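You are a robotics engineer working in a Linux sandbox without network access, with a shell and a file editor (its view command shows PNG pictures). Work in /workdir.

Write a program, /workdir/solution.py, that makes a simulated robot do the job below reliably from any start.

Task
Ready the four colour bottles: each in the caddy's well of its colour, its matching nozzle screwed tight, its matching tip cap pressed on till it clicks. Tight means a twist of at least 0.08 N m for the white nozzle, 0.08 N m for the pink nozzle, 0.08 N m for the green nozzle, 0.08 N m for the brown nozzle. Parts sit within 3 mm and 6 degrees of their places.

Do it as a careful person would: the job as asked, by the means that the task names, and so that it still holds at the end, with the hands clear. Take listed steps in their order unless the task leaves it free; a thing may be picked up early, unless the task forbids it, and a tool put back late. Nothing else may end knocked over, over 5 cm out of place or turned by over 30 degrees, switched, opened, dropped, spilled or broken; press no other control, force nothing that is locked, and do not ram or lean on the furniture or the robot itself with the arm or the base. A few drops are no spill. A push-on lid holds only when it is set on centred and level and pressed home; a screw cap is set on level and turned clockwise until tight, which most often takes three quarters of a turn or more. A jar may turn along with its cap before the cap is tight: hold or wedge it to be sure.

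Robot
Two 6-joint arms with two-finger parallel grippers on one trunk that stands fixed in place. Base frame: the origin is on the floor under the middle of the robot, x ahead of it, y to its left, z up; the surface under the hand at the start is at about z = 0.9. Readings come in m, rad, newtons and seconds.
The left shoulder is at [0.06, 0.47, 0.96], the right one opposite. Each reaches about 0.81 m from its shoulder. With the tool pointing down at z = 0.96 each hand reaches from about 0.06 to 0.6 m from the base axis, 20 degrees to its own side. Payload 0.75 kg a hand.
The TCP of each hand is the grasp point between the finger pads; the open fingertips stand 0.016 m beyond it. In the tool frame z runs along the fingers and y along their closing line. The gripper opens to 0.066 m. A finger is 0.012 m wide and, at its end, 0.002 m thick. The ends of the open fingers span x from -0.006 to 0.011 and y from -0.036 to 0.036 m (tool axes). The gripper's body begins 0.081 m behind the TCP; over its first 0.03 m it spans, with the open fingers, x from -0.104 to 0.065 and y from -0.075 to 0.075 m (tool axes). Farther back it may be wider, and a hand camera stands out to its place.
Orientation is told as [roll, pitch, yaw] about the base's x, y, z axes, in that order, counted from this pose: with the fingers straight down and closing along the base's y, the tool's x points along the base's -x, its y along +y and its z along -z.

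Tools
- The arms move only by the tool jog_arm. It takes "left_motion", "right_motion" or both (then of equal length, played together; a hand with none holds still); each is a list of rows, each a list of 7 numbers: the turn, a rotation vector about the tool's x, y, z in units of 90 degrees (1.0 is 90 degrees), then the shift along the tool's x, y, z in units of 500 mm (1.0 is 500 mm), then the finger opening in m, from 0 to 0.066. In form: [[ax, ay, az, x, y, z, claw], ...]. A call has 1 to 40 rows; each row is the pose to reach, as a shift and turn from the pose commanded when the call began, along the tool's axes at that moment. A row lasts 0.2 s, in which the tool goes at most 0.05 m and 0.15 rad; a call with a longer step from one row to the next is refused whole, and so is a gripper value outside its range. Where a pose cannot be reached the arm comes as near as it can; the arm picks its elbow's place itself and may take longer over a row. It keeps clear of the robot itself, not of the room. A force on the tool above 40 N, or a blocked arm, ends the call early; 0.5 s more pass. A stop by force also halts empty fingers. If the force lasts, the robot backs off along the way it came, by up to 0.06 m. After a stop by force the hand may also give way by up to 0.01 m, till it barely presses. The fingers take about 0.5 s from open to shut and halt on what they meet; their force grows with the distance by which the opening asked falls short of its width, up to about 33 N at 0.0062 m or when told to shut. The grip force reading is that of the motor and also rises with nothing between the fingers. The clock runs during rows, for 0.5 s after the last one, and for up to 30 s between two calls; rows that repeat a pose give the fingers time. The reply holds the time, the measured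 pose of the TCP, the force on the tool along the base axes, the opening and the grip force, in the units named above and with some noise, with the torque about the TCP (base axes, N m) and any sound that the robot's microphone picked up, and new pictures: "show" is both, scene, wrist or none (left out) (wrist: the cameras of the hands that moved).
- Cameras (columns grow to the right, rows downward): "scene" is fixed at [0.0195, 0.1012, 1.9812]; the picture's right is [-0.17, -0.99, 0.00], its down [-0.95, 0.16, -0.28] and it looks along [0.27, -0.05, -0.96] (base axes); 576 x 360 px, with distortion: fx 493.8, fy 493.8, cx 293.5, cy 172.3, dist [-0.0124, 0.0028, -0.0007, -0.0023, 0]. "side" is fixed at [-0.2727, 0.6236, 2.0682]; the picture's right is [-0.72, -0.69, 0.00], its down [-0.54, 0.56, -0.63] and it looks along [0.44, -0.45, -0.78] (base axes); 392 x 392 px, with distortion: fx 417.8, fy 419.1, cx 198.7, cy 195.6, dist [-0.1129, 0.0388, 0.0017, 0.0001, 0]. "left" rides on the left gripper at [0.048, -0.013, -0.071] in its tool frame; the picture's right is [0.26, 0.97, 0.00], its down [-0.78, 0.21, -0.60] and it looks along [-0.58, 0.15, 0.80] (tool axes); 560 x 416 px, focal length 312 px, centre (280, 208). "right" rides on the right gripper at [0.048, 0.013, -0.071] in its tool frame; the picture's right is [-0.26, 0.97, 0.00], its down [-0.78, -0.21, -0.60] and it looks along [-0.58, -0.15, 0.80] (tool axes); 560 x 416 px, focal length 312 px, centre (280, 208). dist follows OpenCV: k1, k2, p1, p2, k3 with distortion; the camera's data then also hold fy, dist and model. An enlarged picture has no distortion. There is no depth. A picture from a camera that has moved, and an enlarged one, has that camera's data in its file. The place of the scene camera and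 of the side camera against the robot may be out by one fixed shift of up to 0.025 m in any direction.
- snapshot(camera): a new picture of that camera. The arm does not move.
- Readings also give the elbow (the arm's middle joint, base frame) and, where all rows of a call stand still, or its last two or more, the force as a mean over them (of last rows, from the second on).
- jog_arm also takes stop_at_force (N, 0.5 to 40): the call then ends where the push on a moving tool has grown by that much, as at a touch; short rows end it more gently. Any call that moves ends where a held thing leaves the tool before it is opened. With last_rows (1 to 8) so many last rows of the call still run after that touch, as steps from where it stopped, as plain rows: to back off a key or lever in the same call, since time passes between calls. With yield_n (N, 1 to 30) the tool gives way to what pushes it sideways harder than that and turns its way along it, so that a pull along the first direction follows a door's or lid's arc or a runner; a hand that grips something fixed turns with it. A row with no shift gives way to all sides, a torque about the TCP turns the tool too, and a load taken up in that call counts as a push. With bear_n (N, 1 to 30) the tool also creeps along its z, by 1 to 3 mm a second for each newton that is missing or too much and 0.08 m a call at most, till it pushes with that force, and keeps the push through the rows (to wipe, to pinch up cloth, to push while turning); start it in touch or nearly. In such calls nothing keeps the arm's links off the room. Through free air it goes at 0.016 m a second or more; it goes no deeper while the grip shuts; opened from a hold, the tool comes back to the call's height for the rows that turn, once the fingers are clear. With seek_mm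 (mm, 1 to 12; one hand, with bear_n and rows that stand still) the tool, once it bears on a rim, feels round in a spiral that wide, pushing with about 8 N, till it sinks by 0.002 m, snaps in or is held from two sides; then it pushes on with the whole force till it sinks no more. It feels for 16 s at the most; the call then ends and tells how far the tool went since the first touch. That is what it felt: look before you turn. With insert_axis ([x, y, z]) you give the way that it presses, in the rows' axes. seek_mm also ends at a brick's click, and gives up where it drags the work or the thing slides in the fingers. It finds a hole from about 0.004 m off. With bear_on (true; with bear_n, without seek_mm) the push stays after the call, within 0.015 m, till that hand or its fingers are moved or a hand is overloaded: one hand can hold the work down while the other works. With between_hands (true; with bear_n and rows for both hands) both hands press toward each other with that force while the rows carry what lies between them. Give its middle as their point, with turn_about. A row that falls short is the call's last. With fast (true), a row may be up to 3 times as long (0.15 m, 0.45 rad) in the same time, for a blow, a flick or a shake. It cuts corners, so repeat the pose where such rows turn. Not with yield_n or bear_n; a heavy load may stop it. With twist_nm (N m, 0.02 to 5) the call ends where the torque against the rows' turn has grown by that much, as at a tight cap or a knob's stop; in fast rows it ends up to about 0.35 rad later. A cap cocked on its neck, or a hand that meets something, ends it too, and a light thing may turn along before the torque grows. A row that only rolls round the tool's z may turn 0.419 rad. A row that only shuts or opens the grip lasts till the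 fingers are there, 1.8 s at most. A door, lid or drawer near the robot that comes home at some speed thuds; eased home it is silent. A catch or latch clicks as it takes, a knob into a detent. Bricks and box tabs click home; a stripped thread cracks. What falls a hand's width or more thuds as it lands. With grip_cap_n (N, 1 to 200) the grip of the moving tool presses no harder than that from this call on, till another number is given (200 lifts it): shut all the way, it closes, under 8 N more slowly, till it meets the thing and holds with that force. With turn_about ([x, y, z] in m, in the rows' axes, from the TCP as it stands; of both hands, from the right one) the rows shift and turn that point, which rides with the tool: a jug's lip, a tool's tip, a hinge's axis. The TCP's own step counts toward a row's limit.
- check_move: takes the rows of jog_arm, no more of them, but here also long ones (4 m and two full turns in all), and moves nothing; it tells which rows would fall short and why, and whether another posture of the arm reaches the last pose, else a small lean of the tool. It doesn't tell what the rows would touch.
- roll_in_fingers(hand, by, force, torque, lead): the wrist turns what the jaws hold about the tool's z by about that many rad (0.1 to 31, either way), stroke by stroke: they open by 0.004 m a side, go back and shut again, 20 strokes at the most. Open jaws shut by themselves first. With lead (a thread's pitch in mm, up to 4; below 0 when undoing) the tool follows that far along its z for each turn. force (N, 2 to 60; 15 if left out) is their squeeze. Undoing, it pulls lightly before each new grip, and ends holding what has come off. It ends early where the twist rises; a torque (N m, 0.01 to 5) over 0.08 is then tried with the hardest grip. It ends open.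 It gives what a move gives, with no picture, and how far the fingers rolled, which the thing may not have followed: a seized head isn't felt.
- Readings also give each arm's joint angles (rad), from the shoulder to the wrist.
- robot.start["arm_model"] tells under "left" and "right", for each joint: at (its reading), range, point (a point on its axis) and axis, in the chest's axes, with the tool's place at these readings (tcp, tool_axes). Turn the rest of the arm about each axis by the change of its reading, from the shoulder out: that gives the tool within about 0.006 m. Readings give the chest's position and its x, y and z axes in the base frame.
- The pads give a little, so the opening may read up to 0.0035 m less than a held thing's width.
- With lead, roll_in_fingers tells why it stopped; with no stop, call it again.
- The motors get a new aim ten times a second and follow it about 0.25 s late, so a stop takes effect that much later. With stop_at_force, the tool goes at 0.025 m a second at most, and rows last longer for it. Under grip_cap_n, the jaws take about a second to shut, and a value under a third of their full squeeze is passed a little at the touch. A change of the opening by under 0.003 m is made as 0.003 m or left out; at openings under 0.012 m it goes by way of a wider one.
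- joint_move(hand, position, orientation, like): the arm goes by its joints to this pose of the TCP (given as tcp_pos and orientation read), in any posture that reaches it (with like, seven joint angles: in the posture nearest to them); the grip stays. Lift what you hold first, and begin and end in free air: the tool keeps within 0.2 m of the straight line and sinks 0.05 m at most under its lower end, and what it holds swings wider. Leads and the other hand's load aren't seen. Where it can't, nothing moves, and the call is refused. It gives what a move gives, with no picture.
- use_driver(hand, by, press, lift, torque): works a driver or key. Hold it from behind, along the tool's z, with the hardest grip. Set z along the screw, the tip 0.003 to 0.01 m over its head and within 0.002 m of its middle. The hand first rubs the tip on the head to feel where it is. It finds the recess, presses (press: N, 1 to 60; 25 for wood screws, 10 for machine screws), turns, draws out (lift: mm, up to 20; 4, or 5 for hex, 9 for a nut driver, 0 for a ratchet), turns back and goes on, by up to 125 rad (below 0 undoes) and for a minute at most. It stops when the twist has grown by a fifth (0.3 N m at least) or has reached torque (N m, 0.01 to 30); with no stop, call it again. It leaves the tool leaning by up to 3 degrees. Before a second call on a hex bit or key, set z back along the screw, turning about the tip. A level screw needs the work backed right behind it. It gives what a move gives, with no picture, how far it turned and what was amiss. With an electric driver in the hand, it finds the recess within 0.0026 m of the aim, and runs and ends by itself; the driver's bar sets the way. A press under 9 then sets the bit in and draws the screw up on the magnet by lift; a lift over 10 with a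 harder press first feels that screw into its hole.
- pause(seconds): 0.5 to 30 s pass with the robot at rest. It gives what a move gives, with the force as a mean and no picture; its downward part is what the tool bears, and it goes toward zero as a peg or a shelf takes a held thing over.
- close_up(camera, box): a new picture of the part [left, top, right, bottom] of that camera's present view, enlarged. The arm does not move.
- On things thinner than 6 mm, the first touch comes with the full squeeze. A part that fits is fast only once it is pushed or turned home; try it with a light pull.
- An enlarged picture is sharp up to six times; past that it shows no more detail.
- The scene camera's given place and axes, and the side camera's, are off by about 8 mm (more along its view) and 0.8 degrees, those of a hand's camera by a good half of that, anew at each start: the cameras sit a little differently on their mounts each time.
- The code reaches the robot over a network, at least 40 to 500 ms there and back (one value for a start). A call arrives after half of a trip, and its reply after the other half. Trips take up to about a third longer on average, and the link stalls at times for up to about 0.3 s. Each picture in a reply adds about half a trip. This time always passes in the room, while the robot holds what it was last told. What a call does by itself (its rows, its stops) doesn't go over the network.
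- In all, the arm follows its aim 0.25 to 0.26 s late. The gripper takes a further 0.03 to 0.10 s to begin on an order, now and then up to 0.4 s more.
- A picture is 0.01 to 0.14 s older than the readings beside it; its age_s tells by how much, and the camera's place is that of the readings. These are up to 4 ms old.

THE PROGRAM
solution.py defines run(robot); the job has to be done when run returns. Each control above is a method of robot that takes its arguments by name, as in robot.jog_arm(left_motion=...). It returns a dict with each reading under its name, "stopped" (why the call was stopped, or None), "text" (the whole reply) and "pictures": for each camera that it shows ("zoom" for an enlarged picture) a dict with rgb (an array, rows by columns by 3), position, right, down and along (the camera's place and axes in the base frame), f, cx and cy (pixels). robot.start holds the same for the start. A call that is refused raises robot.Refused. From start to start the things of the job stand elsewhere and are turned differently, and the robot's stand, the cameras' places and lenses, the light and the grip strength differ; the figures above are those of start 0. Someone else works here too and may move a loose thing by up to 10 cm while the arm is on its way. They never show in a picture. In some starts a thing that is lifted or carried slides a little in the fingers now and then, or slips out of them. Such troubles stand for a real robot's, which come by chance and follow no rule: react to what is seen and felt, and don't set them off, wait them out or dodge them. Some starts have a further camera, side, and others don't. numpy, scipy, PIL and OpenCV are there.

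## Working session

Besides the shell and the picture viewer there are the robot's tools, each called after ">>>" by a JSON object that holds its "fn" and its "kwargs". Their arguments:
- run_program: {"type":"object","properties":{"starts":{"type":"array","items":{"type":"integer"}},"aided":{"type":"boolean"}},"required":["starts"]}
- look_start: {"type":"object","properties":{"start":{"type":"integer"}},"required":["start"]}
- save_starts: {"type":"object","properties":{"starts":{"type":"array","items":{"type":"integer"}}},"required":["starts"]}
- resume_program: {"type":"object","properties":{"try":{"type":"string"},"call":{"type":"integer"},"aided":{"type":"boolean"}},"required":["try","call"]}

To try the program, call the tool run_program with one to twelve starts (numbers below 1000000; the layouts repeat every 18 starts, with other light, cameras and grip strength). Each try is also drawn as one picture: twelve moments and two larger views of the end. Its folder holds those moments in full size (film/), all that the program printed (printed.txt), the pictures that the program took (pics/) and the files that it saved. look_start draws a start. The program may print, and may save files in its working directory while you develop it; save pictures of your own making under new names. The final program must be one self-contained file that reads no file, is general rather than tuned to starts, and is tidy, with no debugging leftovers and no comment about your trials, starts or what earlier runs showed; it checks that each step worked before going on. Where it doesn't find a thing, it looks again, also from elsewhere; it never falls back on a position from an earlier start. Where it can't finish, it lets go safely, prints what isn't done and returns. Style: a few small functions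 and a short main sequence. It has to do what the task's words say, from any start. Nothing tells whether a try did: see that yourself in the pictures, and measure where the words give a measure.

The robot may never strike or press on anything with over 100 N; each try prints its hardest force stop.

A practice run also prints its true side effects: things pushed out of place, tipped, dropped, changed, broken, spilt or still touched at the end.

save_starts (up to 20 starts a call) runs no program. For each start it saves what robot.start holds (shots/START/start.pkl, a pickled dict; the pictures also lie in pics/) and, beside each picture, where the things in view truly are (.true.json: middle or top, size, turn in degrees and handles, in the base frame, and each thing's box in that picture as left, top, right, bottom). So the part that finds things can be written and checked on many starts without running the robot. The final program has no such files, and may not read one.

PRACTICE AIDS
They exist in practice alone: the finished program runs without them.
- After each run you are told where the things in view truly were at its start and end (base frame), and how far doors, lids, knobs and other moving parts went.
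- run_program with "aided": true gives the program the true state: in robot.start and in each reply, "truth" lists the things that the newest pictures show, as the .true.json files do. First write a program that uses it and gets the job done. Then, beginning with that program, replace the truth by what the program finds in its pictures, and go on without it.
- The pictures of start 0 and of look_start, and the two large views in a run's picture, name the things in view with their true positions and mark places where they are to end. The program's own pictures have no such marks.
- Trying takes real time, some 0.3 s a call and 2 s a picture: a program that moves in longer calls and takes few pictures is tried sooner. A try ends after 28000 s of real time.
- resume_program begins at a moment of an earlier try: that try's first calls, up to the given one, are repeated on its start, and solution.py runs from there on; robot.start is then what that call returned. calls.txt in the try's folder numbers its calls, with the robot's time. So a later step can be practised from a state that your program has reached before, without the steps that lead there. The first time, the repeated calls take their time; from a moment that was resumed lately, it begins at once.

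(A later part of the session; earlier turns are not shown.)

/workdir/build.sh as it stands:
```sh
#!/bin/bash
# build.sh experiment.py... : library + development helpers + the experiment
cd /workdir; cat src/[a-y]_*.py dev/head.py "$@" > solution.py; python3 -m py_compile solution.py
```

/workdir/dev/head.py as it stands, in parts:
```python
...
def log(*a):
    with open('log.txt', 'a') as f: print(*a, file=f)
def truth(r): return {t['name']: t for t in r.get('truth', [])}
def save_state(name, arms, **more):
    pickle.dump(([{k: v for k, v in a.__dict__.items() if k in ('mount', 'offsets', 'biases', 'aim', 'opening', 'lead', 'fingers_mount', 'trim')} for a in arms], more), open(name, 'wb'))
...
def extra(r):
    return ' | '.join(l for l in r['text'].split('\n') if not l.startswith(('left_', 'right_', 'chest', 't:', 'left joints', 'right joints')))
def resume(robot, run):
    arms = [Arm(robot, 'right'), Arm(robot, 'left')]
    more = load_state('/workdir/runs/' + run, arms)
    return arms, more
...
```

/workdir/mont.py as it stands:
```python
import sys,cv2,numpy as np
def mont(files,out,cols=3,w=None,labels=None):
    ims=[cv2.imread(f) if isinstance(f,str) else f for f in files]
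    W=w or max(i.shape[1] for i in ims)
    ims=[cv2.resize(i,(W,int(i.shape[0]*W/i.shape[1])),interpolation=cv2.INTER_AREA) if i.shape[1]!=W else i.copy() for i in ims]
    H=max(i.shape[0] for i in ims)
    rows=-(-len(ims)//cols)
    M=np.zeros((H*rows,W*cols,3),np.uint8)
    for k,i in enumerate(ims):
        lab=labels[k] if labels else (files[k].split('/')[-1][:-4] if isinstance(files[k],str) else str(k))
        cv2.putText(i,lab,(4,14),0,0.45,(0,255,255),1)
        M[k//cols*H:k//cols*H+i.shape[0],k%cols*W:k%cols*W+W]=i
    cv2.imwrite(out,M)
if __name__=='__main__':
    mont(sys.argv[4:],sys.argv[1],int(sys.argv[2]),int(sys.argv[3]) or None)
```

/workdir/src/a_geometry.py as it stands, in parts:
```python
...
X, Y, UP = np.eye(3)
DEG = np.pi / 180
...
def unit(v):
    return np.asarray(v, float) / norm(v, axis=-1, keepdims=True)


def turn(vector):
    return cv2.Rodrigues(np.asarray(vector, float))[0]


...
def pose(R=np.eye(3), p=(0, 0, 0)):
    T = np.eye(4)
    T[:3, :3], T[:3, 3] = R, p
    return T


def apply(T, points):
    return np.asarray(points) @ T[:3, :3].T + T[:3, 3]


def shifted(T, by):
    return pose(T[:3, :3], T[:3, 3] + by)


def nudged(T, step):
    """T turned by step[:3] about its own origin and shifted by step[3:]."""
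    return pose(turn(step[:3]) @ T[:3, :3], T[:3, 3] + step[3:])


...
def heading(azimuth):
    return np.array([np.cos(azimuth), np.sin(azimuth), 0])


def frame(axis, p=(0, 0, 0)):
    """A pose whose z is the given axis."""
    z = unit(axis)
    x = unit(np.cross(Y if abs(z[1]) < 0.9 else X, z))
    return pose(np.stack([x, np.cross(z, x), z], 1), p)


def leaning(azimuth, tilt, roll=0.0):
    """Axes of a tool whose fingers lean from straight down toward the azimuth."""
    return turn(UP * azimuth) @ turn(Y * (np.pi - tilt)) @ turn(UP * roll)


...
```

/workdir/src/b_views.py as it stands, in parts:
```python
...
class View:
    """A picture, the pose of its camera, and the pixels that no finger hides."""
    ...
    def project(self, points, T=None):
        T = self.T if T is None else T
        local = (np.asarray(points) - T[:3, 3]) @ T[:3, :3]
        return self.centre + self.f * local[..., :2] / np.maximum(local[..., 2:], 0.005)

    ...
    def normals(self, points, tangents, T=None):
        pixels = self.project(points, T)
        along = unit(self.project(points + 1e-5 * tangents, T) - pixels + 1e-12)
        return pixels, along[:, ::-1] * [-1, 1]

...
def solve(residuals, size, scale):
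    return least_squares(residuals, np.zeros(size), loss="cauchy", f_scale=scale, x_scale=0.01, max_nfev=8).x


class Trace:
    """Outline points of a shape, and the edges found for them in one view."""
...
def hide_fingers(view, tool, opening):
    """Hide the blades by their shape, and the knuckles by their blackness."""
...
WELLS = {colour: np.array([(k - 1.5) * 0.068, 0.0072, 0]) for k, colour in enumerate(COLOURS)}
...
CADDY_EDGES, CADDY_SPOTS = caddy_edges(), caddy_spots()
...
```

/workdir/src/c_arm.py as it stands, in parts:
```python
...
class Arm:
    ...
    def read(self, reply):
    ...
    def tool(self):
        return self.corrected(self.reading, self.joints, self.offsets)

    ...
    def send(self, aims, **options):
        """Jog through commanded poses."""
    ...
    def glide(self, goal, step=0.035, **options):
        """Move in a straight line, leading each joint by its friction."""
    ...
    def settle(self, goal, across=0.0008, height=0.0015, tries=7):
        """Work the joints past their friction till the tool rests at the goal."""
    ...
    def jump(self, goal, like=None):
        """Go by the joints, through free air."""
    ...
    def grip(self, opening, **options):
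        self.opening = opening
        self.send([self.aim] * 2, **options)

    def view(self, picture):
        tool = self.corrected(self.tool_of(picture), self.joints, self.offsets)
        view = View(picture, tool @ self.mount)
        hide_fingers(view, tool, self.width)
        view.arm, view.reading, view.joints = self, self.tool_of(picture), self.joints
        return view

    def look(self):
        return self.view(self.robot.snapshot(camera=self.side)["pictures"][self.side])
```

View /workdir/v/m.png

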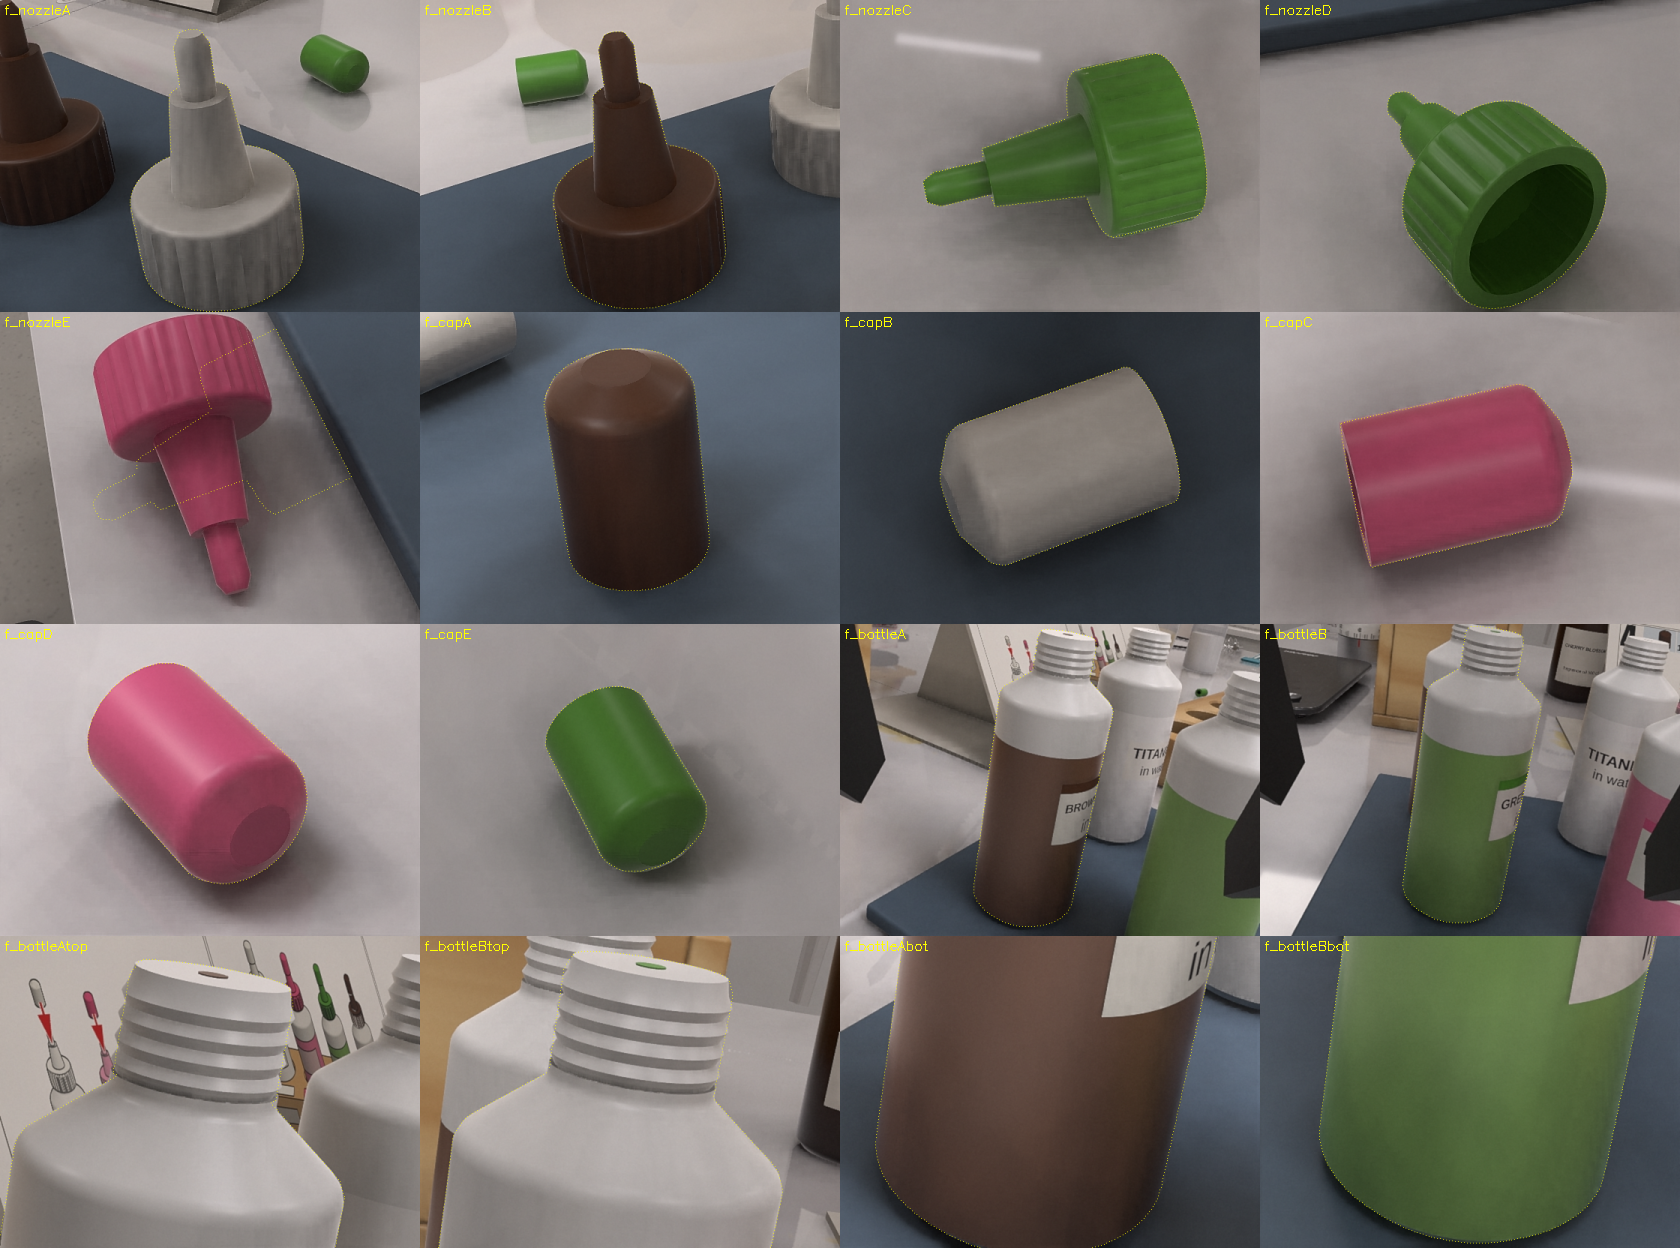

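```bash
cd /workdir; cat > src/b_views2.py <<'E'


# ---------------------------------------------------------------- bottles, nozzles and caps

class Shape:
    """A solid of revolution about z, made of convex pieces given as (height, radius) in mm."""

    def __init__(self, *pieces):
        ring = np.array([heading(a) for a in np.arange(40) * 9 * DEG])
        self.pieces = [np.vstack([ring * r + UP * z for z, r in piece]) / 1000 for piece in pieces]
        self.points = np.vstack(self.pieces)
        self.radius, _, self.length = self.points.max(0)

    def middle(self, T):
        return apply(T, UP * self.length / 2)

    def outline(self, view, T, count=160):
        """Points of the silhouette, their pixels and their outward normals."""
        flats = [view.project(apply(T, piece)).astype(np.float32) for piece in self.pieces]
        hulls = [cv2.convexHull(flat, returnPoints=False).ravel() for flat in flats]
        step = max(2.0, sum(cv2.arcLength(f[h], True) for f, h in zip(flats, hulls)) / count)
        found = []
        for k, (piece, flat, a) in enumerate(zip(self.pieces, flats, hulls)):
            b = np.roll(a, -1)
            marks = np.r_[0, np.cumsum(norm(flat[b] - flat[a], axis=1))]
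            at = np.arange(step / 2, marks[-1], step)
            edge = np.searchsorted(marks, at) - 1
            share = ((at - marks[edge]) / np.diff(marks)[edge])[:, None]
            points = piece[a[edge]] * (1 - share) + piece[b[edge]] * share
            pixels, clear = view.project(apply(T, points)), np.ones(len(at), bool)
            for other in (f[h] for j, (f, h) in enumerate(zip(flats, hulls)) if j != k):
                clear &= np.array([cv2.pointPolygonTest(other, p, True) < -1 for p in pixels.tolist()], bool)
            found.append((points[clear], pixels[clear], unit(flat[b] - flat[a])[edge][clear, ::-1] * [1, -1]))
        return [np.vstack(part) for part in zip(*found)]

    def hide(self, view, T):
        for piece in self.pieces:
            view.hide(apply(T, piece + 0.0007 * unit(piece - piece.mean(0))))


BOTTLE = Shape([(0, 19.4), (3, 22.5), (92.8, 22.5), (94.8, 21.5), (103.9, 10.1)],
               [(103.9, 10.9), (117, 10.9), (119, 10.2)])
NOZZLE = Shape([(0, 14.85), (0.3, 15), (15, 15), (15.7, 14.3)], [(15.7, 7.2), (33.7, 5.15)],
               [(33.7, 2.96), (42.7, 2.96), (44.8, 1.83)])
CAP = Shape([(0, 6.5), (16.3, 6.5), (17.3, 5.97), (19, 3)])


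def fit_shape(shape, views, T, reaches=(0.004, 0.003, 0.002, 0.001, 0.0006, 0.0004), level=None):
    """Let a shape's outline settle on the views; returns its pose and the share of the outline that fits."""
    to_middle = pose(p=UP * shape.length / 2)
    for reach in reaches:
        sizes = [norm(shape.middle(T) - v.T[:3, 3]) / v.f for v in views]
        traces = [Trace(v, *shape.outline(v, T), max(1.5, reach / size), 2) for v, size in zip(views, sizes)]

        def moved(x):
            return nudged(T @ to_middle, x) @ inv(to_middle)

        def misses(x):
            return np.concatenate([t.misses(moved(x)) * size for t, size in zip(traces, sizes)])

        def residuals(x):
            upright = [] if level is None else (moved(x)[:3, 2] - level) * 0.05
            return np.r_[misses(x), x[:3] * shape.length / 8, x[3:] / 4, np.tile(upright, 5)] * 1000

        x = solve(residuals, 6, 250 * reach)
        good = sum((abs(t.misses(moved(x))) < max(0.7, 0.00025 / size)).sum() for t, size in zip(traces, sizes))
        T = moved(x)
    return T, good / max(sum(t.shown for t in traces), 40)
E
python3 - <<'E'
s=open('/workdir/src/c_arm.py').read()
s+='''
    def zoom(self, view, points):
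        """An enlarged picture of where these points lie in a view that has just been taken."""
        pixels, size = view.project(points), np.array(view.free.shape[::-1])
        low, high = np.clip(pixels.min(0), 0, size), np.clip(pixels.max(0), 0, size)
        half = size / 2 * np.clip(((high - low + 30) / size).max(), 1 / 5, 1)
        middle = np.clip((low + high) / 2, half, size - half)
        box = np.r_[middle - half, middle + half].round().astype(int).tolist()
        picture = self.robot.close_up(camera=self.side, box=box)["pictures"]["zoom"]
        enlarged = View(picture, view.T)
        hide_fingers(enlarged, view.T @ inv(self.mount), self.width)
        return enlarged
'''
open('/workdir/src/c_arm.py','w').write(s)
E
cat >> dev/head.py <<'E'
_N = [0]
def draw(view, items, name):
    im = np.clip(view.image, 0, 255).astype(np.uint8)[..., ::-1].copy()
    im[view.free < 1] = im[view.free < 1] // 2 + np.array([60, 0, 0], np.uint8)
    for shape, T in items:
        pts = view.project(apply(T, CADDY_EDGES[0])) if shape is None else shape.outline(view, T)[1]
        for q in np.clip(pts, -9, 2000): cv2.circle(im, (int(q[0] * 4) - 2, int(q[1] * 4) - 2), 3, (0, 255, 255), -1, cv2.LINE_AA, 2)
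    _N[0] += 1
    cv2.imwrite('d%03d_%s.jpg' % (_N[0], name), im[::-1, ::-1])
def tr(A, *names):
    t = truth(A.reply)
    return [(n, t[n]['centre'], t[n]['yaw'], t[n].get('tilt')) for n in t if any(k in n for k in names)]
def st(A, tag, *names):
    r = A.reply; s = A.side
    log(tag, 't', r['t'], 'p', (A.tool[:3, 3] * 1e3).round(1), 'F', r[s + '_wrist_force'], 'M', r[s + '_ft_torque'], 'w', r[s + '_gripper_width'], r[s + '_finger_force'], r['stopped'], extra(r)[:300], *tr(A, *names))
E
cat > dev/ph.py <<'E'
PINCH = np.array([0.0029, 0, 0.009])
def at(point, R): return pose(R, point - R @ PINCH)
def see(A, shape, T, name, hide=(), **k):
    v = A.look(); z = A.zoom(v, apply(T, shape.points))
    for s, H in hide: s.hide(z, H)
    T2, q = fit_shape(shape, [z], T, **k); draw(z, [(shape, T2)], name)
    log(name, round(q, 2), (T2[:3, 3] * 1e3).round(1), T2[:3, 2].round(3), 'moved', ((T2[:3, 3] - T[:3, 3]) * 1e3).round(1))
    return T2
def back(T, d, up=0): return shifted(T, -T[:3, 2] * d + UP * up)
def upright(T): return frame(UP, T[:3, 3])
def put_bottle(L, R, caddy, colour, p, az0, az1, tilt):
    B = frame(UP, p)
    G = at(apply(B, UP * .113), leaning(az0 * DEG, tilt * DEG))
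    L.jump(back(G, .06, .03)); L.grip(.05)
    B = see(L, BOTTLE, B, 'bottle', level=UP)
    G = at(apply(B, UP * .113), G[:3, :3])
    L.glide(back(G, .03)); L.glide(G); L.settle(G)
    B = see(L, BOTTLE, B, 'bottle at')
    L.grip(0., show='wrist'); st(L, 'grip', colour + ' sq')
    B = see(L, BOTTLE, B, 'bottle gripped'); H = inv(L.tool) @ B
    L.glide(shifted(L.tool, UP * .02)); L.glide(shifted(L.tool, UP * .12), show='wrist'); st(L, 'lift', colour + ' sq')
    H = inv(L.tool) @ see(L, BOTTLE, L.tool @ H, 'bottle lifted')
    W = apply(caddy, WELLS[colour])
    def goal(h):
        R0 = leaning(az1 * DEG, tilt * DEG); ax = R0 @ H[:3, 2]
        R1 = turn(np.cross(ax, UP)) @ R0
        return pose(R1, W + UP * h - R1 @ H[:3, 3])
    L.glide(goal(.10)); L.glide(goal(.01))
    H = inv(L.tool) @ see(L, BOTTLE, L.tool @ H, 'bottle over')
    L.glide(goal(.005)); L.settle(goal(.005)); st(L, 'over')
    for h in (-.005, -.015, -.03, -.036, -.042):
        L.glide(goal(h), step=.005, show='wrist'); st(L, 'down %g' % h, colour + ' sq')
    B = see(L, BOTTLE, L.tool @ H, 'bottle in')
    L.glide(shifted(L.tool, UP * 0.001))
    L.grip(.05, show='wrist'); st(L, 'open', colour + ' sq')
    L.glide(back(L.tool, .05, .02))
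    B = see(L, BOTTLE, B, 'bottle left', level=UP); log('well', W * 1e3)
    return B
E
cat > dev/e5.py <<'E'
def run(robot):
    (R, L), S = resume(robot, '008_start0/state.pkl')
    caddy = S['caddy']; off = caddy[:3, 3] - [0.389, -0.008, 0.942]
    B = put_bottle(L, R, caddy, 'brown', off + [.4, .33, .908], -60, -55, 45)
    L.jump(pose(leaning(0, 0), [0.27, 0.47, 1.15]))
    save_state('state.pkl', [R, L], caddy=caddy, B=B, off=off)
E
./build.sh dev/ph.py dev/e5.py
```

```text
(no output)
```

>>> {"fn": "resume_program", "kwargs": {"try": "008_start0", "call": 38, "aided": true}}

```text
start 0: the program crashed; ended at 73 s after 16 calls; force stops 0; side effects: brown squeezer is still touched; picture: runs/013_start0/film.png
truly, at the start (base frame, m): colour caddy middle [0.389, -0.008, 0.921], turned -96.0 degrees; white squeeze bottle middle [0.4, 0.24, 0.967], turned -100.0 degrees; pink squeeze bottle middle [0.31, 0.24, 0.967], turned -92.0 degrees; green squeeze bottle middle [0.33, 0.321, 0.967], turned -7.0 degrees; brown squeeze bottle middle [0.4, 0.33, 0.967], turned -76.0 degrees; white nozzle middle [0.395, -0.31, 0.93], turned -90.0 degrees; pink nozzle middle [0.247, -0.298, 0.911], turned -168.0 degrees; green nozzle middle [0.324, -0.461, 0.915], turned 114.0 degrees; brown nozzle middle [0.387, -0.26, 0.93], turned -90.0 degrees; white tip cap middle [0.343, -0.282, 0.914], turned -55.0 degrees; pink tip cap middle [0.265, -0.093, 0.906], turned 117.0 degrees; green tip cap middle [0.478, -0.271, 0.906], turned 74.0 degrees; brown tip cap middle [0.315, -0.31, 0.917], turned -90.0 degrees; nozzle board middle [0.355, -0.285, 0.907], turned -90.0 degrees; digital scale tare button middle [0.544, 0.48, 0.919], slid to -0.0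 (shut 0.0, open 0.002); bottle board middle [0.355, 0.285, 0.904], turned -90.0 degrees
truly, at the end (base frame, m): colour caddy middle [0.389, -0.008, 0.921], turned -96.0 degrees; white squeeze bottle middle [0.4, 0.24, 0.967], turned -100.0 degrees; pink squeeze bottle middle [0.31, 0.24, 0.967], turned -92.0 degrees; green squeeze bottle middle [0.33, 0.321, 0.967], turned -8.0 degrees; brown squeeze bottle middle [0.4, 0.329, 1.102], turned -76.0 degrees; white nozzle middle [0.395, -0.31, 0.93], turned -90.0 degrees; pink nozzle middle [0.247, -0.298, 0.911], turned -168.0 degrees; green nozzle middle [0.324, -0.461, 0.915], turned 114.0 degrees; brown nozzle middle [0.387, -0.26, 0.93], turned -90.0 degrees; white tip cap middle [0.343, -0.282, 0.914], turned -55.0 degrees; pink tip cap middle [0.265, -0.093, 0.906], turned 117.0 degrees; green tip cap middle [0.478, -0.271, 0.906], turned 74.0 degrees; brown tip cap middle [0.315, -0.31, 0.917], turned -90.0 degrees; colour bottle leaflet middle [0.585, 0.013, 1.033], turned -89.0 degrees; bottle board middle [0.355, 0.285, 0.904], turned -90.0 degrees; nozzle board middle [0.355, -0.285, 0.907], turned -90.0 degrees
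truly, parts that move: digital scale tare button slides from 0 (shut) to 2 (open) mm: -0 at the start, -0 to -0 on the way, -0 at the end
Traceback (most recent call last):
  File "solution.py", line 713, in run
    B = put_bottle(L, R, caddy, 'brown', off + [.4, .33, .908], -60, -55, 45)
  File "solution.py", line 699, in put_bottle
    L.glide(goal(.10)); L.glide(goal(.01))
    ~~~~~~~^^^^^^^^^^^
  File "solution.py", line 489, in glide
    like = self.command(nudged(start, way * k / count), like)
  File "solution.py", line 467, in command
    raise Trouble(f"the {self.side} arm cannot reach {T[:3, 3].round(3)}")
<run_path>.Trouble: the left arm cannot reach [ 0.387 -0.107  1.165]
```

```bash
cd /workdir; d=$(ls -d runs/* | tail -1); echo $d; cat $d/log.txt; python3 mont.py v/m.png 4 400 $d/d0*.jpg
```

```text
runs/013_start0
bottle 0.48 [406.  330.1 910.1] [-0.  0.  1.] moved [0.5 2.9 2.1]
bottle at 0.82 [409.4 327.3 907.9] [-0.021  0.007  1.   ] moved [ 3.3 -2.8 -2.2]
grip t 68.9 p [ 403.4  333.2 1031.7] F [-0.1, 0.7, 1.0] M [0.12, 0.06, -0.01] w 0.0217 32.8 None  ('brown squeeze bottle', [0.4, 0.33, 0.968], -76.0, 0)
bottle gripped 0.93 [408.2 327.7 907.9] [-0.013 -0.006  1.   ] moved [-1.1  0.4 -0. ]
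lift t 72.0 p [ 403.4  332.1 1165.8] F [-2.0, 0.5, -4.3] M [0.02, -0.05, -0.01] w 0.0217 32.7 None  ('brown squeeze bottle', [0.4, 0.329, 1.102], -76.0, 0)
bottle lifted 0.93 [ 406.5  326.3 1042.4] [-0.001 -0.001  1.   ] moved [-1.1  0.1  0.4]
```

View /workdir/v/m.png

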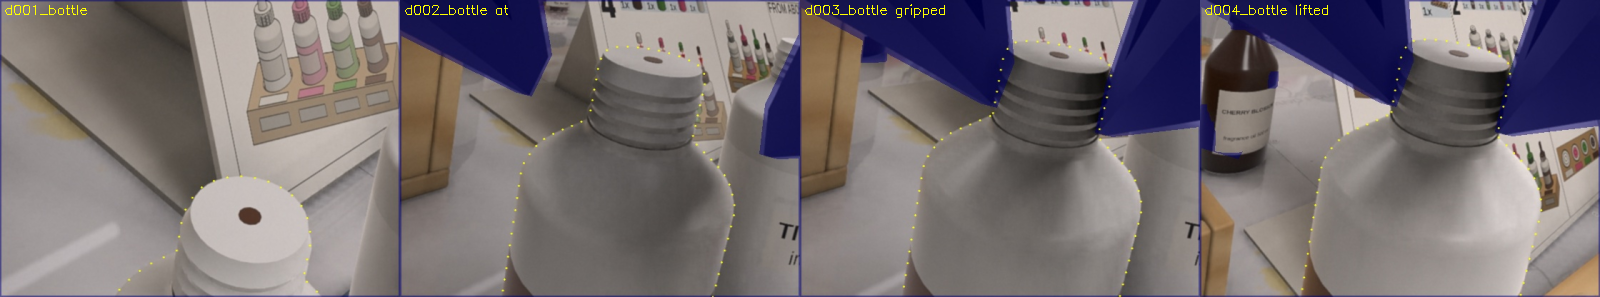

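```bash
cd /workdir; python3 - <<'E'
s=open('dev/ph.py').read()
s=s.replace("L.glide(goal(.10)); L.glide(goal(.01))","L.glide(shifted(goal(.10), [-.02, .1, 0])); L.glide(goal(.01))")
s=s.replace("def back(T, d, up=0): return shifted(T, -T[:3, 2] * d + UP * up)","def back(T, d, up=0): return shifted(T, -T[:3, 2] * d + UP * up)\ndef behind(T, d): return T @ pose(p=np.array([.55, 0, -.83]) * d)")
s=s.replace("L.jump(back(G, .06, .03)); L.grip(.05)","L.jump(back(G, .06, .03)); L.grip(.05); L.glide(behind(G, .04))")
open('dev/ph.py','w').write(s)
E
./build.sh dev/ph.py dev/e5.py
```

```text
(no output)
```

>>> {"fn": "resume_program", "kwargs": {"try": "008_start0", "call": 38, "aided": true}}

```text
start 0: the program crashed; ended at 90 s after 34 calls; force stops 0; side effects: brown squeezer is still touched; picture: runs/014_start0/film.png
truly, at the start (base frame, m): colour caddy middle [0.389, -0.008, 0.921], turned -96.0 degrees; white squeeze bottle middle [0.4, 0.24, 0.967], turned -100.0 degrees; pink squeeze bottle middle [0.31, 0.24, 0.967], turned -92.0 degrees; green squeeze bottle middle [0.33, 0.321, 0.967], turned -7.0 degrees; brown squeeze bottle middle [0.4, 0.33, 0.967], turned -76.0 degrees; white nozzle middle [0.395, -0.31, 0.93], turned -90.0 degrees; pink nozzle middle [0.247, -0.298, 0.911], turned -168.0 degrees; green nozzle middle [0.324, -0.461, 0.915], turned 114.0 degrees; brown nozzle middle [0.387, -0.26, 0.93], turned -90.0 degrees; white tip cap middle [0.343, -0.282, 0.914], turned -55.0 degrees; pink tip cap middle [0.265, -0.093, 0.906], turned 117.0 degrees; green tip cap middle [0.478, -0.271, 0.906], turned 74.0 degrees; brown tip cap middle [0.315, -0.31, 0.917], turned -90.0 degrees; nozzle board middle [0.355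, -0.285, 0.907], turned -90.0 degrees; digital scale tare button middle [0.544, 0.48, 0.919], slid to -0.0 (shut 0.0, open 0.002); bottle board middle [0.355, 0.285, 0.904], turned -90.0 degrees
truly, at the end (base frame, m): colour caddy middle [0.389, -0.008, 0.921], turned -96.0 degrees; white squeeze bottle middle [0.4, 0.24, 0.967], turned -100.0 degrees; pink squeeze bottle middle [0.31, 0.24, 0.967], turned -92.0 degrees; green squeeze bottle middle [0.33, 0.321, 0.967], turned -7.0 degrees; brown squeeze bottle middle [0.393, -0.066, 1.057], turned -66.0 degrees; white nozzle middle [0.395, -0.31, 0.93], turned -90.0 degrees; pink nozzle middle [0.247, -0.298, 0.911], turned -168.0 degrees; green nozzle middle [0.324, -0.461, 0.915], turned 114.0 degrees; brown nozzle middle [0.387, -0.26, 0.93], turned -90.0 degrees; pink tip cap middle [0.265, -0.093, 0.906], turned 117.0 degrees; green tip cap middle [0.478, -0.271, 0.906], turned 74.0 degrees; colour bottle leaflet middle [0.585, 0.013, 1.033], turned -89.0 degrees; nozzle board middle [0.355, -0.285, 0.907], turned -90.0 degrees; bottle board middle [0.355, 0.285, 0.904], turned -90.0 degrees
truly, parts that move: digital scale tare button slides from 0 (shut) to 2 (open) mm: -0 at the start, -0 to -0 on the way, -0 at the end
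Traceback (most recent call last):
  File "solution.py", line 714, in run
    B = put_bottle(L, R, caddy, 'brown', off + [.4, .33, .908], -60, -55, 45)
  File "solution.py", line 704, in put_bottle
    L.glide(goal(h), step=.005, show='wrist'); st(L, 'down %g' % h, colour + ' sq')
    ~~~~~~~^^^^^^^^^^^^^^^^^^^^^^^^^^^^^^^^^^
  File "solution.py", line 493, in glide
    return self.send(aims, **options)
           ~~~~~~~~~^^^^^^^^^^^^^^^^^
  File "solution.py", line 475, in send
    self.read(self.robot.jog_arm(**{self.side + "_motion": np.array(rows).tolist()}, **options))
              ~~~~~~~~~~~~~~~~~~^^^^^^^^^^^^^^^^^^^^^^^^^^^^^^^^^^^^^^^^^^^^^^^^^^^^^^^^^^^^^^^
Refused: row 1 steps farther than a row can; nothing moved
```

```bash
cd /workdir; d=$(ls -d runs/* | tail -1); echo $d; cat $d/log.txt; tail -1 $d/calls.txt; python3 mont.py v/m.png 4 350 $d/d0*.jpg
```

```text
runs/014_start0
bottle 0.85 [407.3 328.1 908. ] [-0. -0.  1.] moved [ 1.8  0.9 -0. ]
bottle at 0.81 [409.5 326.6 907.8] [-0.021  0.009  1.   ] moved [ 2.2 -1.5 -0.2]
grip t 73.5 p [ 405.1  332.1 1031.4] F [2.0, -1.7, 0.5] M [-0.04, -0.05, -0.01] w 0.0216 32.8 None  ('brown squeeze bottle', [0.4, 0.331, 0.968], -76.0, 0)
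bottle gripped 0.91 [408.1 328.5 907.9] [-0.008 -0.001  1.   ] moved [-1.4  1.9  0.1]
lift t 76.8 p [ 404.8  332.5 1167.6] F [-2.4, 0.3, -2.9] M [0.02, -0.05, -0.04] w 0.0216 32.7 None  ('brown squeeze bottle', [0.4, 0.332, 1.104], -76.0, 0)
bottle lifted 0.88 [ 406.3  329.5 1044.3] [ 0.003 -0.004  1.   ] moved [-1.6  0.8  0.2]
bottle over 0.4 [410.7 -94.7 995.8] [-0.072  0.102  0.992] moved [ 1.3 -0.8  2. ]
over t 89.9 p [ 410.   -84.4 1114.6] F [-2.6, 10.7, 6.4] M [-1.0, -0.1, -0.41] w 0.0217 32.5 None 
71 89.9 s jog_arm
```

View /workdir/v/m.png

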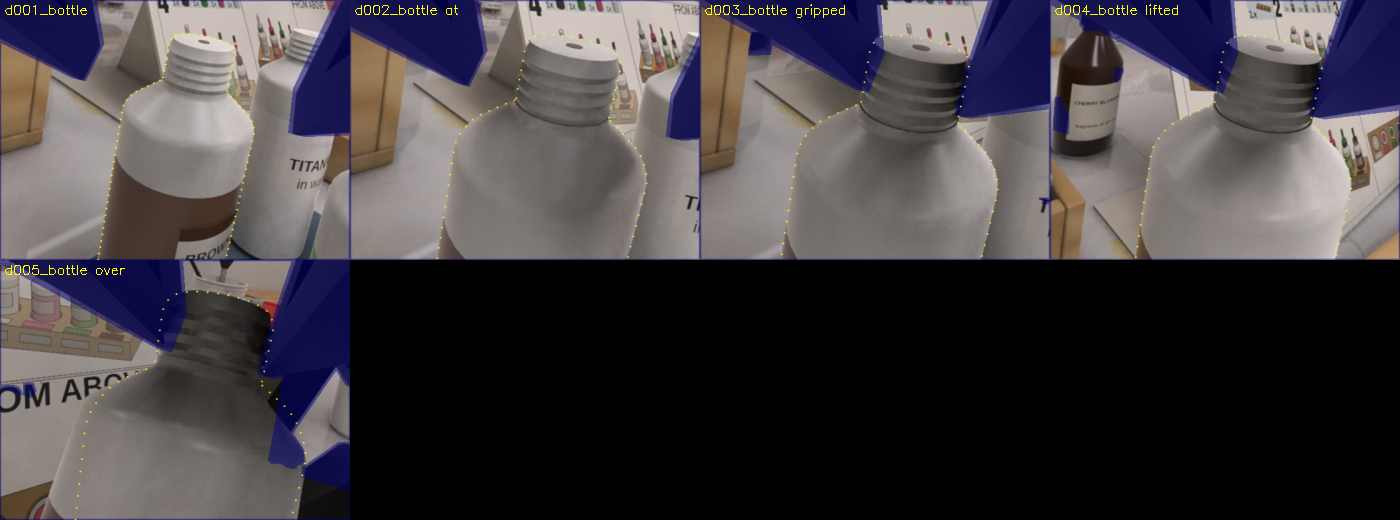

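View /workdir/runs/014_start0/film.png

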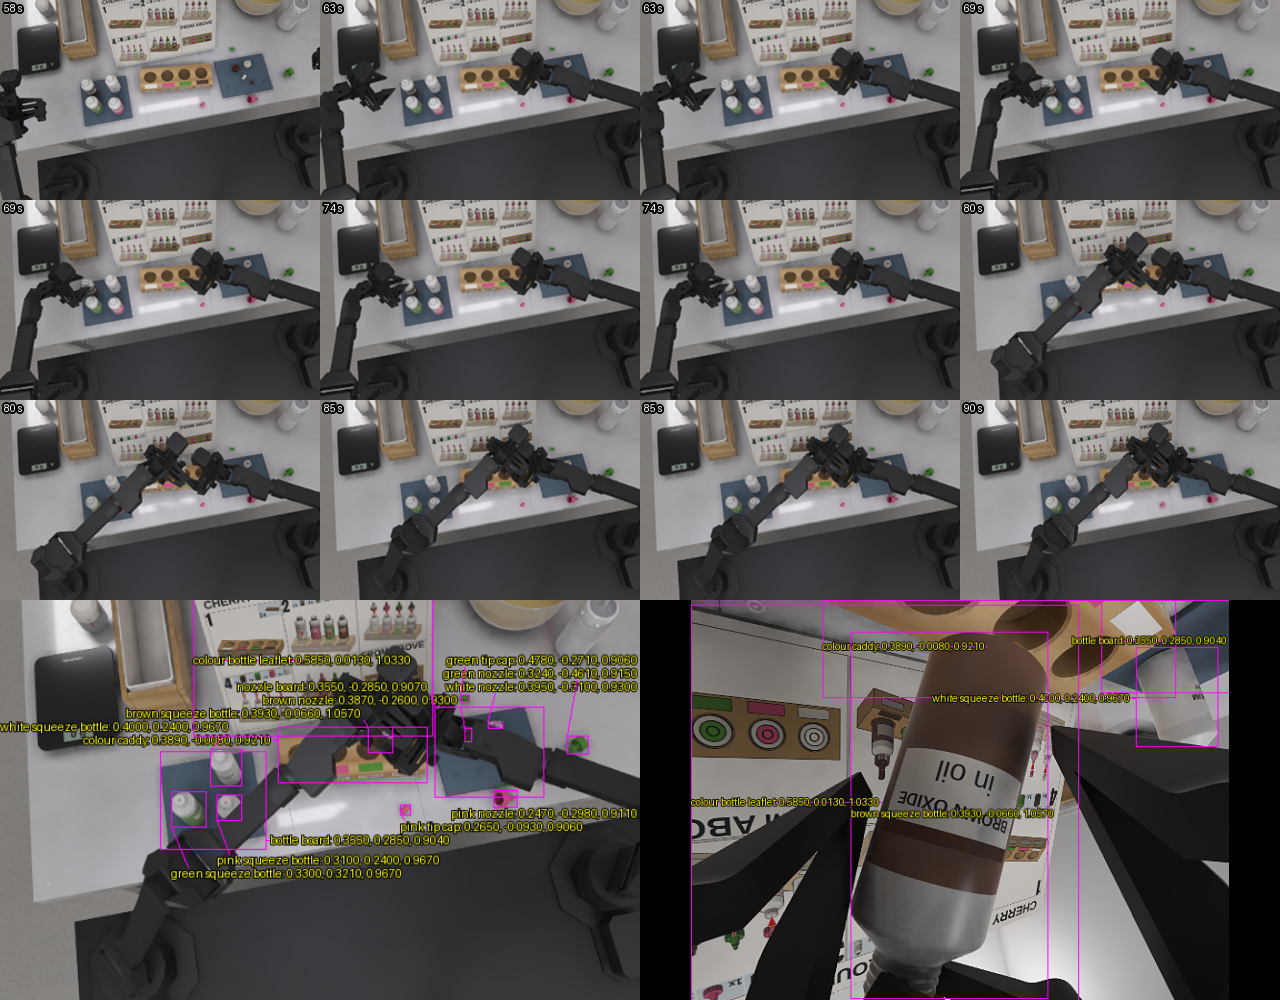

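>>> {"fn": "resume_program", "kwargs": {"try": "008_start0", "call": 37, "aided": true}}

```text
start 0: the program ran to its end; ended at 97 s after 42 calls; force stops 0; side effects: none; picture: runs/015_start0/film.png
truly, at the start (base frame, m): colour caddy middle [0.389, -0.008, 0.921], turned -96.0 degrees; white squeeze bottle middle [0.4, 0.24, 0.967], turned -100.0 degrees; pink squeeze bottle middle [0.31, 0.24, 0.967], turned -92.0 degrees; green squeeze bottle middle [0.33, 0.321, 0.967], turned -7.0 degrees; brown squeeze bottle middle [0.4, 0.33, 0.967], turned -76.0 degrees; white nozzle middle [0.395, -0.31, 0.93], turned -90.0 degrees; pink nozzle middle [0.247, -0.298, 0.911], turned -168.0 degrees; green nozzle middle [0.324, -0.461, 0.915], turned 114.0 degrees; brown nozzle middle [0.387, -0.26, 0.93], turned -90.0 degrees; white tip cap middle [0.343, -0.282, 0.914], turned -55.0 degrees; pink tip cap middle [0.265, -0.093, 0.906], turned 117.0 degrees; green tip cap middle [0.478, -0.271, 0.906], turned 74.0 degrees; brown tip cap middle [0.315, -0.31, 0.917], turned -90.0 degrees; nozzle board middle [0.355, -0.285, 0.907], turned -90.0 degrees; digital scale tare button middle [0.544, 0.48, 0.919], slid to -0.0 (shut 0.0, open 0.002); bottle board middle [0.355, 0.285, 0.904], turned -90.0 degrees
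truly, at the end (base frame, m): colour caddy middle [0.389, -0.008, 0.921], turned -96.0 degrees; white squeeze bottle middle [0.4, 0.24, 0.967], turned -100.0 degrees; pink squeeze bottle middle [0.31, 0.24, 0.967], turned -92.0 degrees; green squeeze bottle middle [0.33, 0.321, 0.967], turned -7.0 degrees; brown squeeze bottle middle [0.386, -0.11, 0.971], turned -71.0 degrees; white nozzle middle [0.395, -0.31, 0.93], turned -90.0 degrees; pink nozzle middle [0.247, -0.298, 0.911], turned -168.0 degrees; green nozzle middle [0.324, -0.461, 0.915], turned 114.0 degrees; brown nozzle middle [0.387, -0.26, 0.93], turned -90.0 degrees; white tip cap middle [0.343, -0.282, 0.914], turned -55.0 degrees; pink tip cap middle [0.265, -0.093, 0.906], turned 117.0 degrees; green tip cap middle [0.478, -0.271, 0.906], turned 74.0 degrees; brown tip cap middle [0.315, -0.31, 0.917], turned -90.0 degrees; nozzle cap middle [0.554, -0.532, 1.061], turned -70.0 degrees; nozzle board middle [0.355, -0.285, 0.907], turned -90.0 degrees; bottle board middle [0.355, 0.285, 0.904], turned -90.0 degrees
truly, parts that move: digital scale tare button slides from 0 (shut) to 2 (open) mm: -0 at the start, -0 to -0 on the way, -0 at the end
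```

```bash
cd /workdir; d=$(ls -d runs/* | tail -1); echo $d; tail -n +6 $d/log.txt; tail -1 $d/calls.txt
```

```text
runs/015_start0
bottle lifted 0.93 [ 409.7  328.1 1043.5] [ 0.005 -0.004  1.   ] moved [-1.1  0.6  1. ]
bottle over 0.93 [ 389.  -113.4  952.9] [0.013 0.002 1.   ] moved [-0.3 -1.6  0.1]
over t 83.5 p [ 388.  -109.6 1069.6] F [3.2, -8.1, 0.0] M [0.05, 0.02, -0.03] w 0.0216 33.2 None 
down -0.005 t 84.8 p [ 387.3 -109.4 1059.9] F [3.3, -7.1, 0.7] M [0.03, 0.01, -0.01] w 0.0216 33.0 None  ('brown squeeze bottle', [0.386, -0.109, 0.997], -71.0, 1)
down -0.015 t 86.3 p [ 386.8 -109.8 1050.8] F [3.6, -6.3, -0.3] M [0.06, 0.04, -0.04] w 0.0216 32.7 None  ('brown squeeze bottle', [0.385, -0.11, 0.987], -71.0, 1)
down -0.03 t 87.8 p [ 386.9 -109.9 1036.6] F [3.5, -5.2, -0.6] M [0.07, 0.07, -0.07] w 0.0216 32.9 None  ('brown squeeze bottle', [0.385, -0.11, 0.973], -71.0, 1)
down -0.036 t 89.0 p [ 387.1 -109.9 1035.1] F [2.6, -5.1, 1.8] M [0.1, 0.19, -0.01] w 0.0216 32.6 None  ('brown squeeze bottle', [0.385, -0.11, 0.972], -71.0, 1)
down -0.042 t 90.4 p [ 388.  -110.3 1035. ] F [1.3, -3.1, 5.5] M [0.06, 0.1, -0.03] w 0.0217 32.9 None  ('brown squeeze bottle', [0.386, -0.111, 0.972], -71.0, 0)
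bottle in 0.88 [ 392.2 -115.5  911.9] [-0.017  0.023  1.   ] moved [-0.6  1.6 -0.7]
open t 93.3 p [ 389.3 -110.4 1037. ] F [1.0, -2.4, 0.2] M [0.06, -0.01, 0.03] w 0.0496 0.1 None  ('brown squeeze bottle', [0.386, -0.11, 0.971], -71.0, 0)
bottle left 0.45 [ 389.1 -110.9  913.5] [-0.  0.  1.] moved [-3.1  4.6  1.6]
well [ 390.8192 -112.9746  942.    ]
79 97.2 s joint_move
```

```bash
cd /workdir; cat >> dev/ph.py <<'E'
def held_goal(H, R0, p):
    ax = R0 @ H[:3, 2]; R1 = turn(np.cross(ax, UP)) @ R0
    return pose(R1, p - R1 @ H[:3, 3])
def pick(A, shape, N, h, Rm, name, opening, key):
    G = at(apply(N, UP * h), Rm)
    A.jump(back(G, .06, .05)); A.grip(opening); A.glide(shifted(behind(G, .04), UP * .01))
    N = see(A, shape, N, name, level=N[:3, 2])
    G = at(apply(N, UP * h), Rm)
    A.glide(back(G, .02)); A.settle(back(G, .02)); A.glide(G); A.settle(G)
    N = see(A, shape, N, name + ' at')
    A.grip(0., show='wrist'); st(A, 'grip', key)
    H = inv(A.tool) @ see(A, shape, N, name + ' gripped')
    A.glide(shifted(A.tool, UP * .03)); A.glide(shifted(A.tool, UP * .11), show='wrist'); st(A, 'lift', key)
    return inv(A.tool) @ see(A, shape, A.tool @ H, name + ' lifted')
E
cat > dev/e6.py <<'E'
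def run(robot):
    (R, L), S = resume(robot, '015_start0/state.pkl')
    caddy, off = S['caddy'], S['off']
    Rm = leaning(-30 * DEG, 0)
    H = pick(R, NOZZLE, frame(UP, off + [.387, -.26, .908]), .0095, Rm, 'nozzle', .05, 'brown no')
    W = apply(caddy, WELLS['brown']) - .03 * UP
    Rm = leaning(120 * DEG, 0)
    R.glide(held_goal(H, Rm, W + UP * .135 + [.0, -.04, 0]))
    B = see(R, BOTTLE, frame(UP, W), 'bottle', hide=[(NOZZLE, R.tool @ H)], level=UP); log(W * 1e3)
    G = lambda h: held_goal(H, Rm, W + UP * h)
    R.glide(G(.124)); R.settle(G(.124)); st(R, 'over')
    save_state('state0.pkl', [R, L], caddy=caddy, off=off, H=H, W=W)
    for h in (.118, .114, .11, .106, .102):
        R.glide(G(h), step=.005, show='wrist'); st(R, 'down %g' % h, 'brown no')
    see(R, NOZZLE, R.tool @ H, 'on')
    save_state('state.pkl', [R, L], caddy=caddy, off=off, H=H, W=W)
    P = R.aim
    for k in range(1, 14):
        R.send([P @ pose(turn(UP * (k - 1 + j / 2) * 20 * DEG)) for j in (1, 2)], show='wrist'); st(R, 'roll %d' % (20 * k), 'brown no', 'brown sq')
E
./build.sh dev/ph.py dev/e6.py
```

```text
(no output)
```

>>> {"fn": "resume_program", "kwargs": {"try": "015_start0", "call": 79, "aided": true}}

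```text
start 0: the program ran to its end; ended at 146 s after 47 calls; force stops 0; side effects: brown nozzle is still touched; picture: runs/016_start0/film.png
truly, at the start (base frame, m): colour caddy middle [0.389, -0.008, 0.921], turned -96.0 degrees; white squeeze bottle middle [0.4, 0.24, 0.967], turned -100.0 degrees; pink squeeze bottle middle [0.31, 0.24, 0.967], turned -92.0 degrees; green squeeze bottle middle [0.33, 0.321, 0.967], turned -7.0 degrees; brown squeeze bottle middle [0.4, 0.33, 0.967], turned -76.0 degrees; white nozzle middle [0.395, -0.31, 0.93], turned -90.0 degrees; pink nozzle middle [0.247, -0.298, 0.911], turned -168.0 degrees; green nozzle middle [0.324, -0.461, 0.915], turned 114.0 degrees; brown nozzle middle [0.387, -0.26, 0.93], turned -90.0 degrees; white tip cap middle [0.343, -0.282, 0.914], turned -55.0 degrees; pink tip cap middle [0.265, -0.093, 0.906], turned 117.0 degrees; green tip cap middle [0.478, -0.271, 0.906], turned 74.0 degrees; brown tip cap middle [0.315, -0.31, 0.917], turned -90.0 degrees; nozzle board middle [0.355, -0.285, 0.907], turned -90.0 degrees; digital scale tare button middle [0.544, 0.48, 0.919], slid to -0.0 (shut 0.0, open 0.002); bottle board middle [0.355, 0.285, 0.904], turned -90.0 degrees
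truly, at the end (base frame, m): colour caddy middle [0.389, -0.008, 0.921], turned -96.0 degrees; white squeeze bottle middle [0.4, 0.24, 0.967], turned -100.0 degrees; pink squeeze bottle middle [0.31, 0.24, 0.967], turned -92.0 degrees; green squeeze bottle middle [0.33, 0.321, 0.967], turned -7.0 degrees; brown squeeze bottle middle [0.386, -0.109, 0.972], turned -67.0 degrees; white nozzle middle [0.395, -0.31, 0.93], turned -90.0 degrees; pink nozzle middle [0.247, -0.298, 0.911], turned -168.0 degrees; green nozzle middle [0.324, -0.461, 0.915], turned 114.0 degrees; brown nozzle middle [0.388, -0.107, 1.044], turned 174.0 degrees; white tip cap middle [0.342, -0.283, 0.914], turned -137.0 degrees; pink tip cap middle [0.265, -0.093, 0.906], turned 117.0 degrees; green tip cap middle [0.478, -0.271, 0.906], turned 74.0 degrees; brown tip cap middle [0.315, -0.31, 0.917], turned -90.0 degrees; nozzle board middle [0.355, -0.285, 0.907], turned -90.0 degrees; colour bottle leaflet middle [0.585, 0.013, 1.033], turned -89.0 degrees; bottle board middle [0.355, 0.285, 0.904], turned -90.0 degrees
truly, parts that move: digital scale tare button slides from 0 (shut) to 2 (open) mm: -0 at the start, -0 to -0 on the way, -0 at the end
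```

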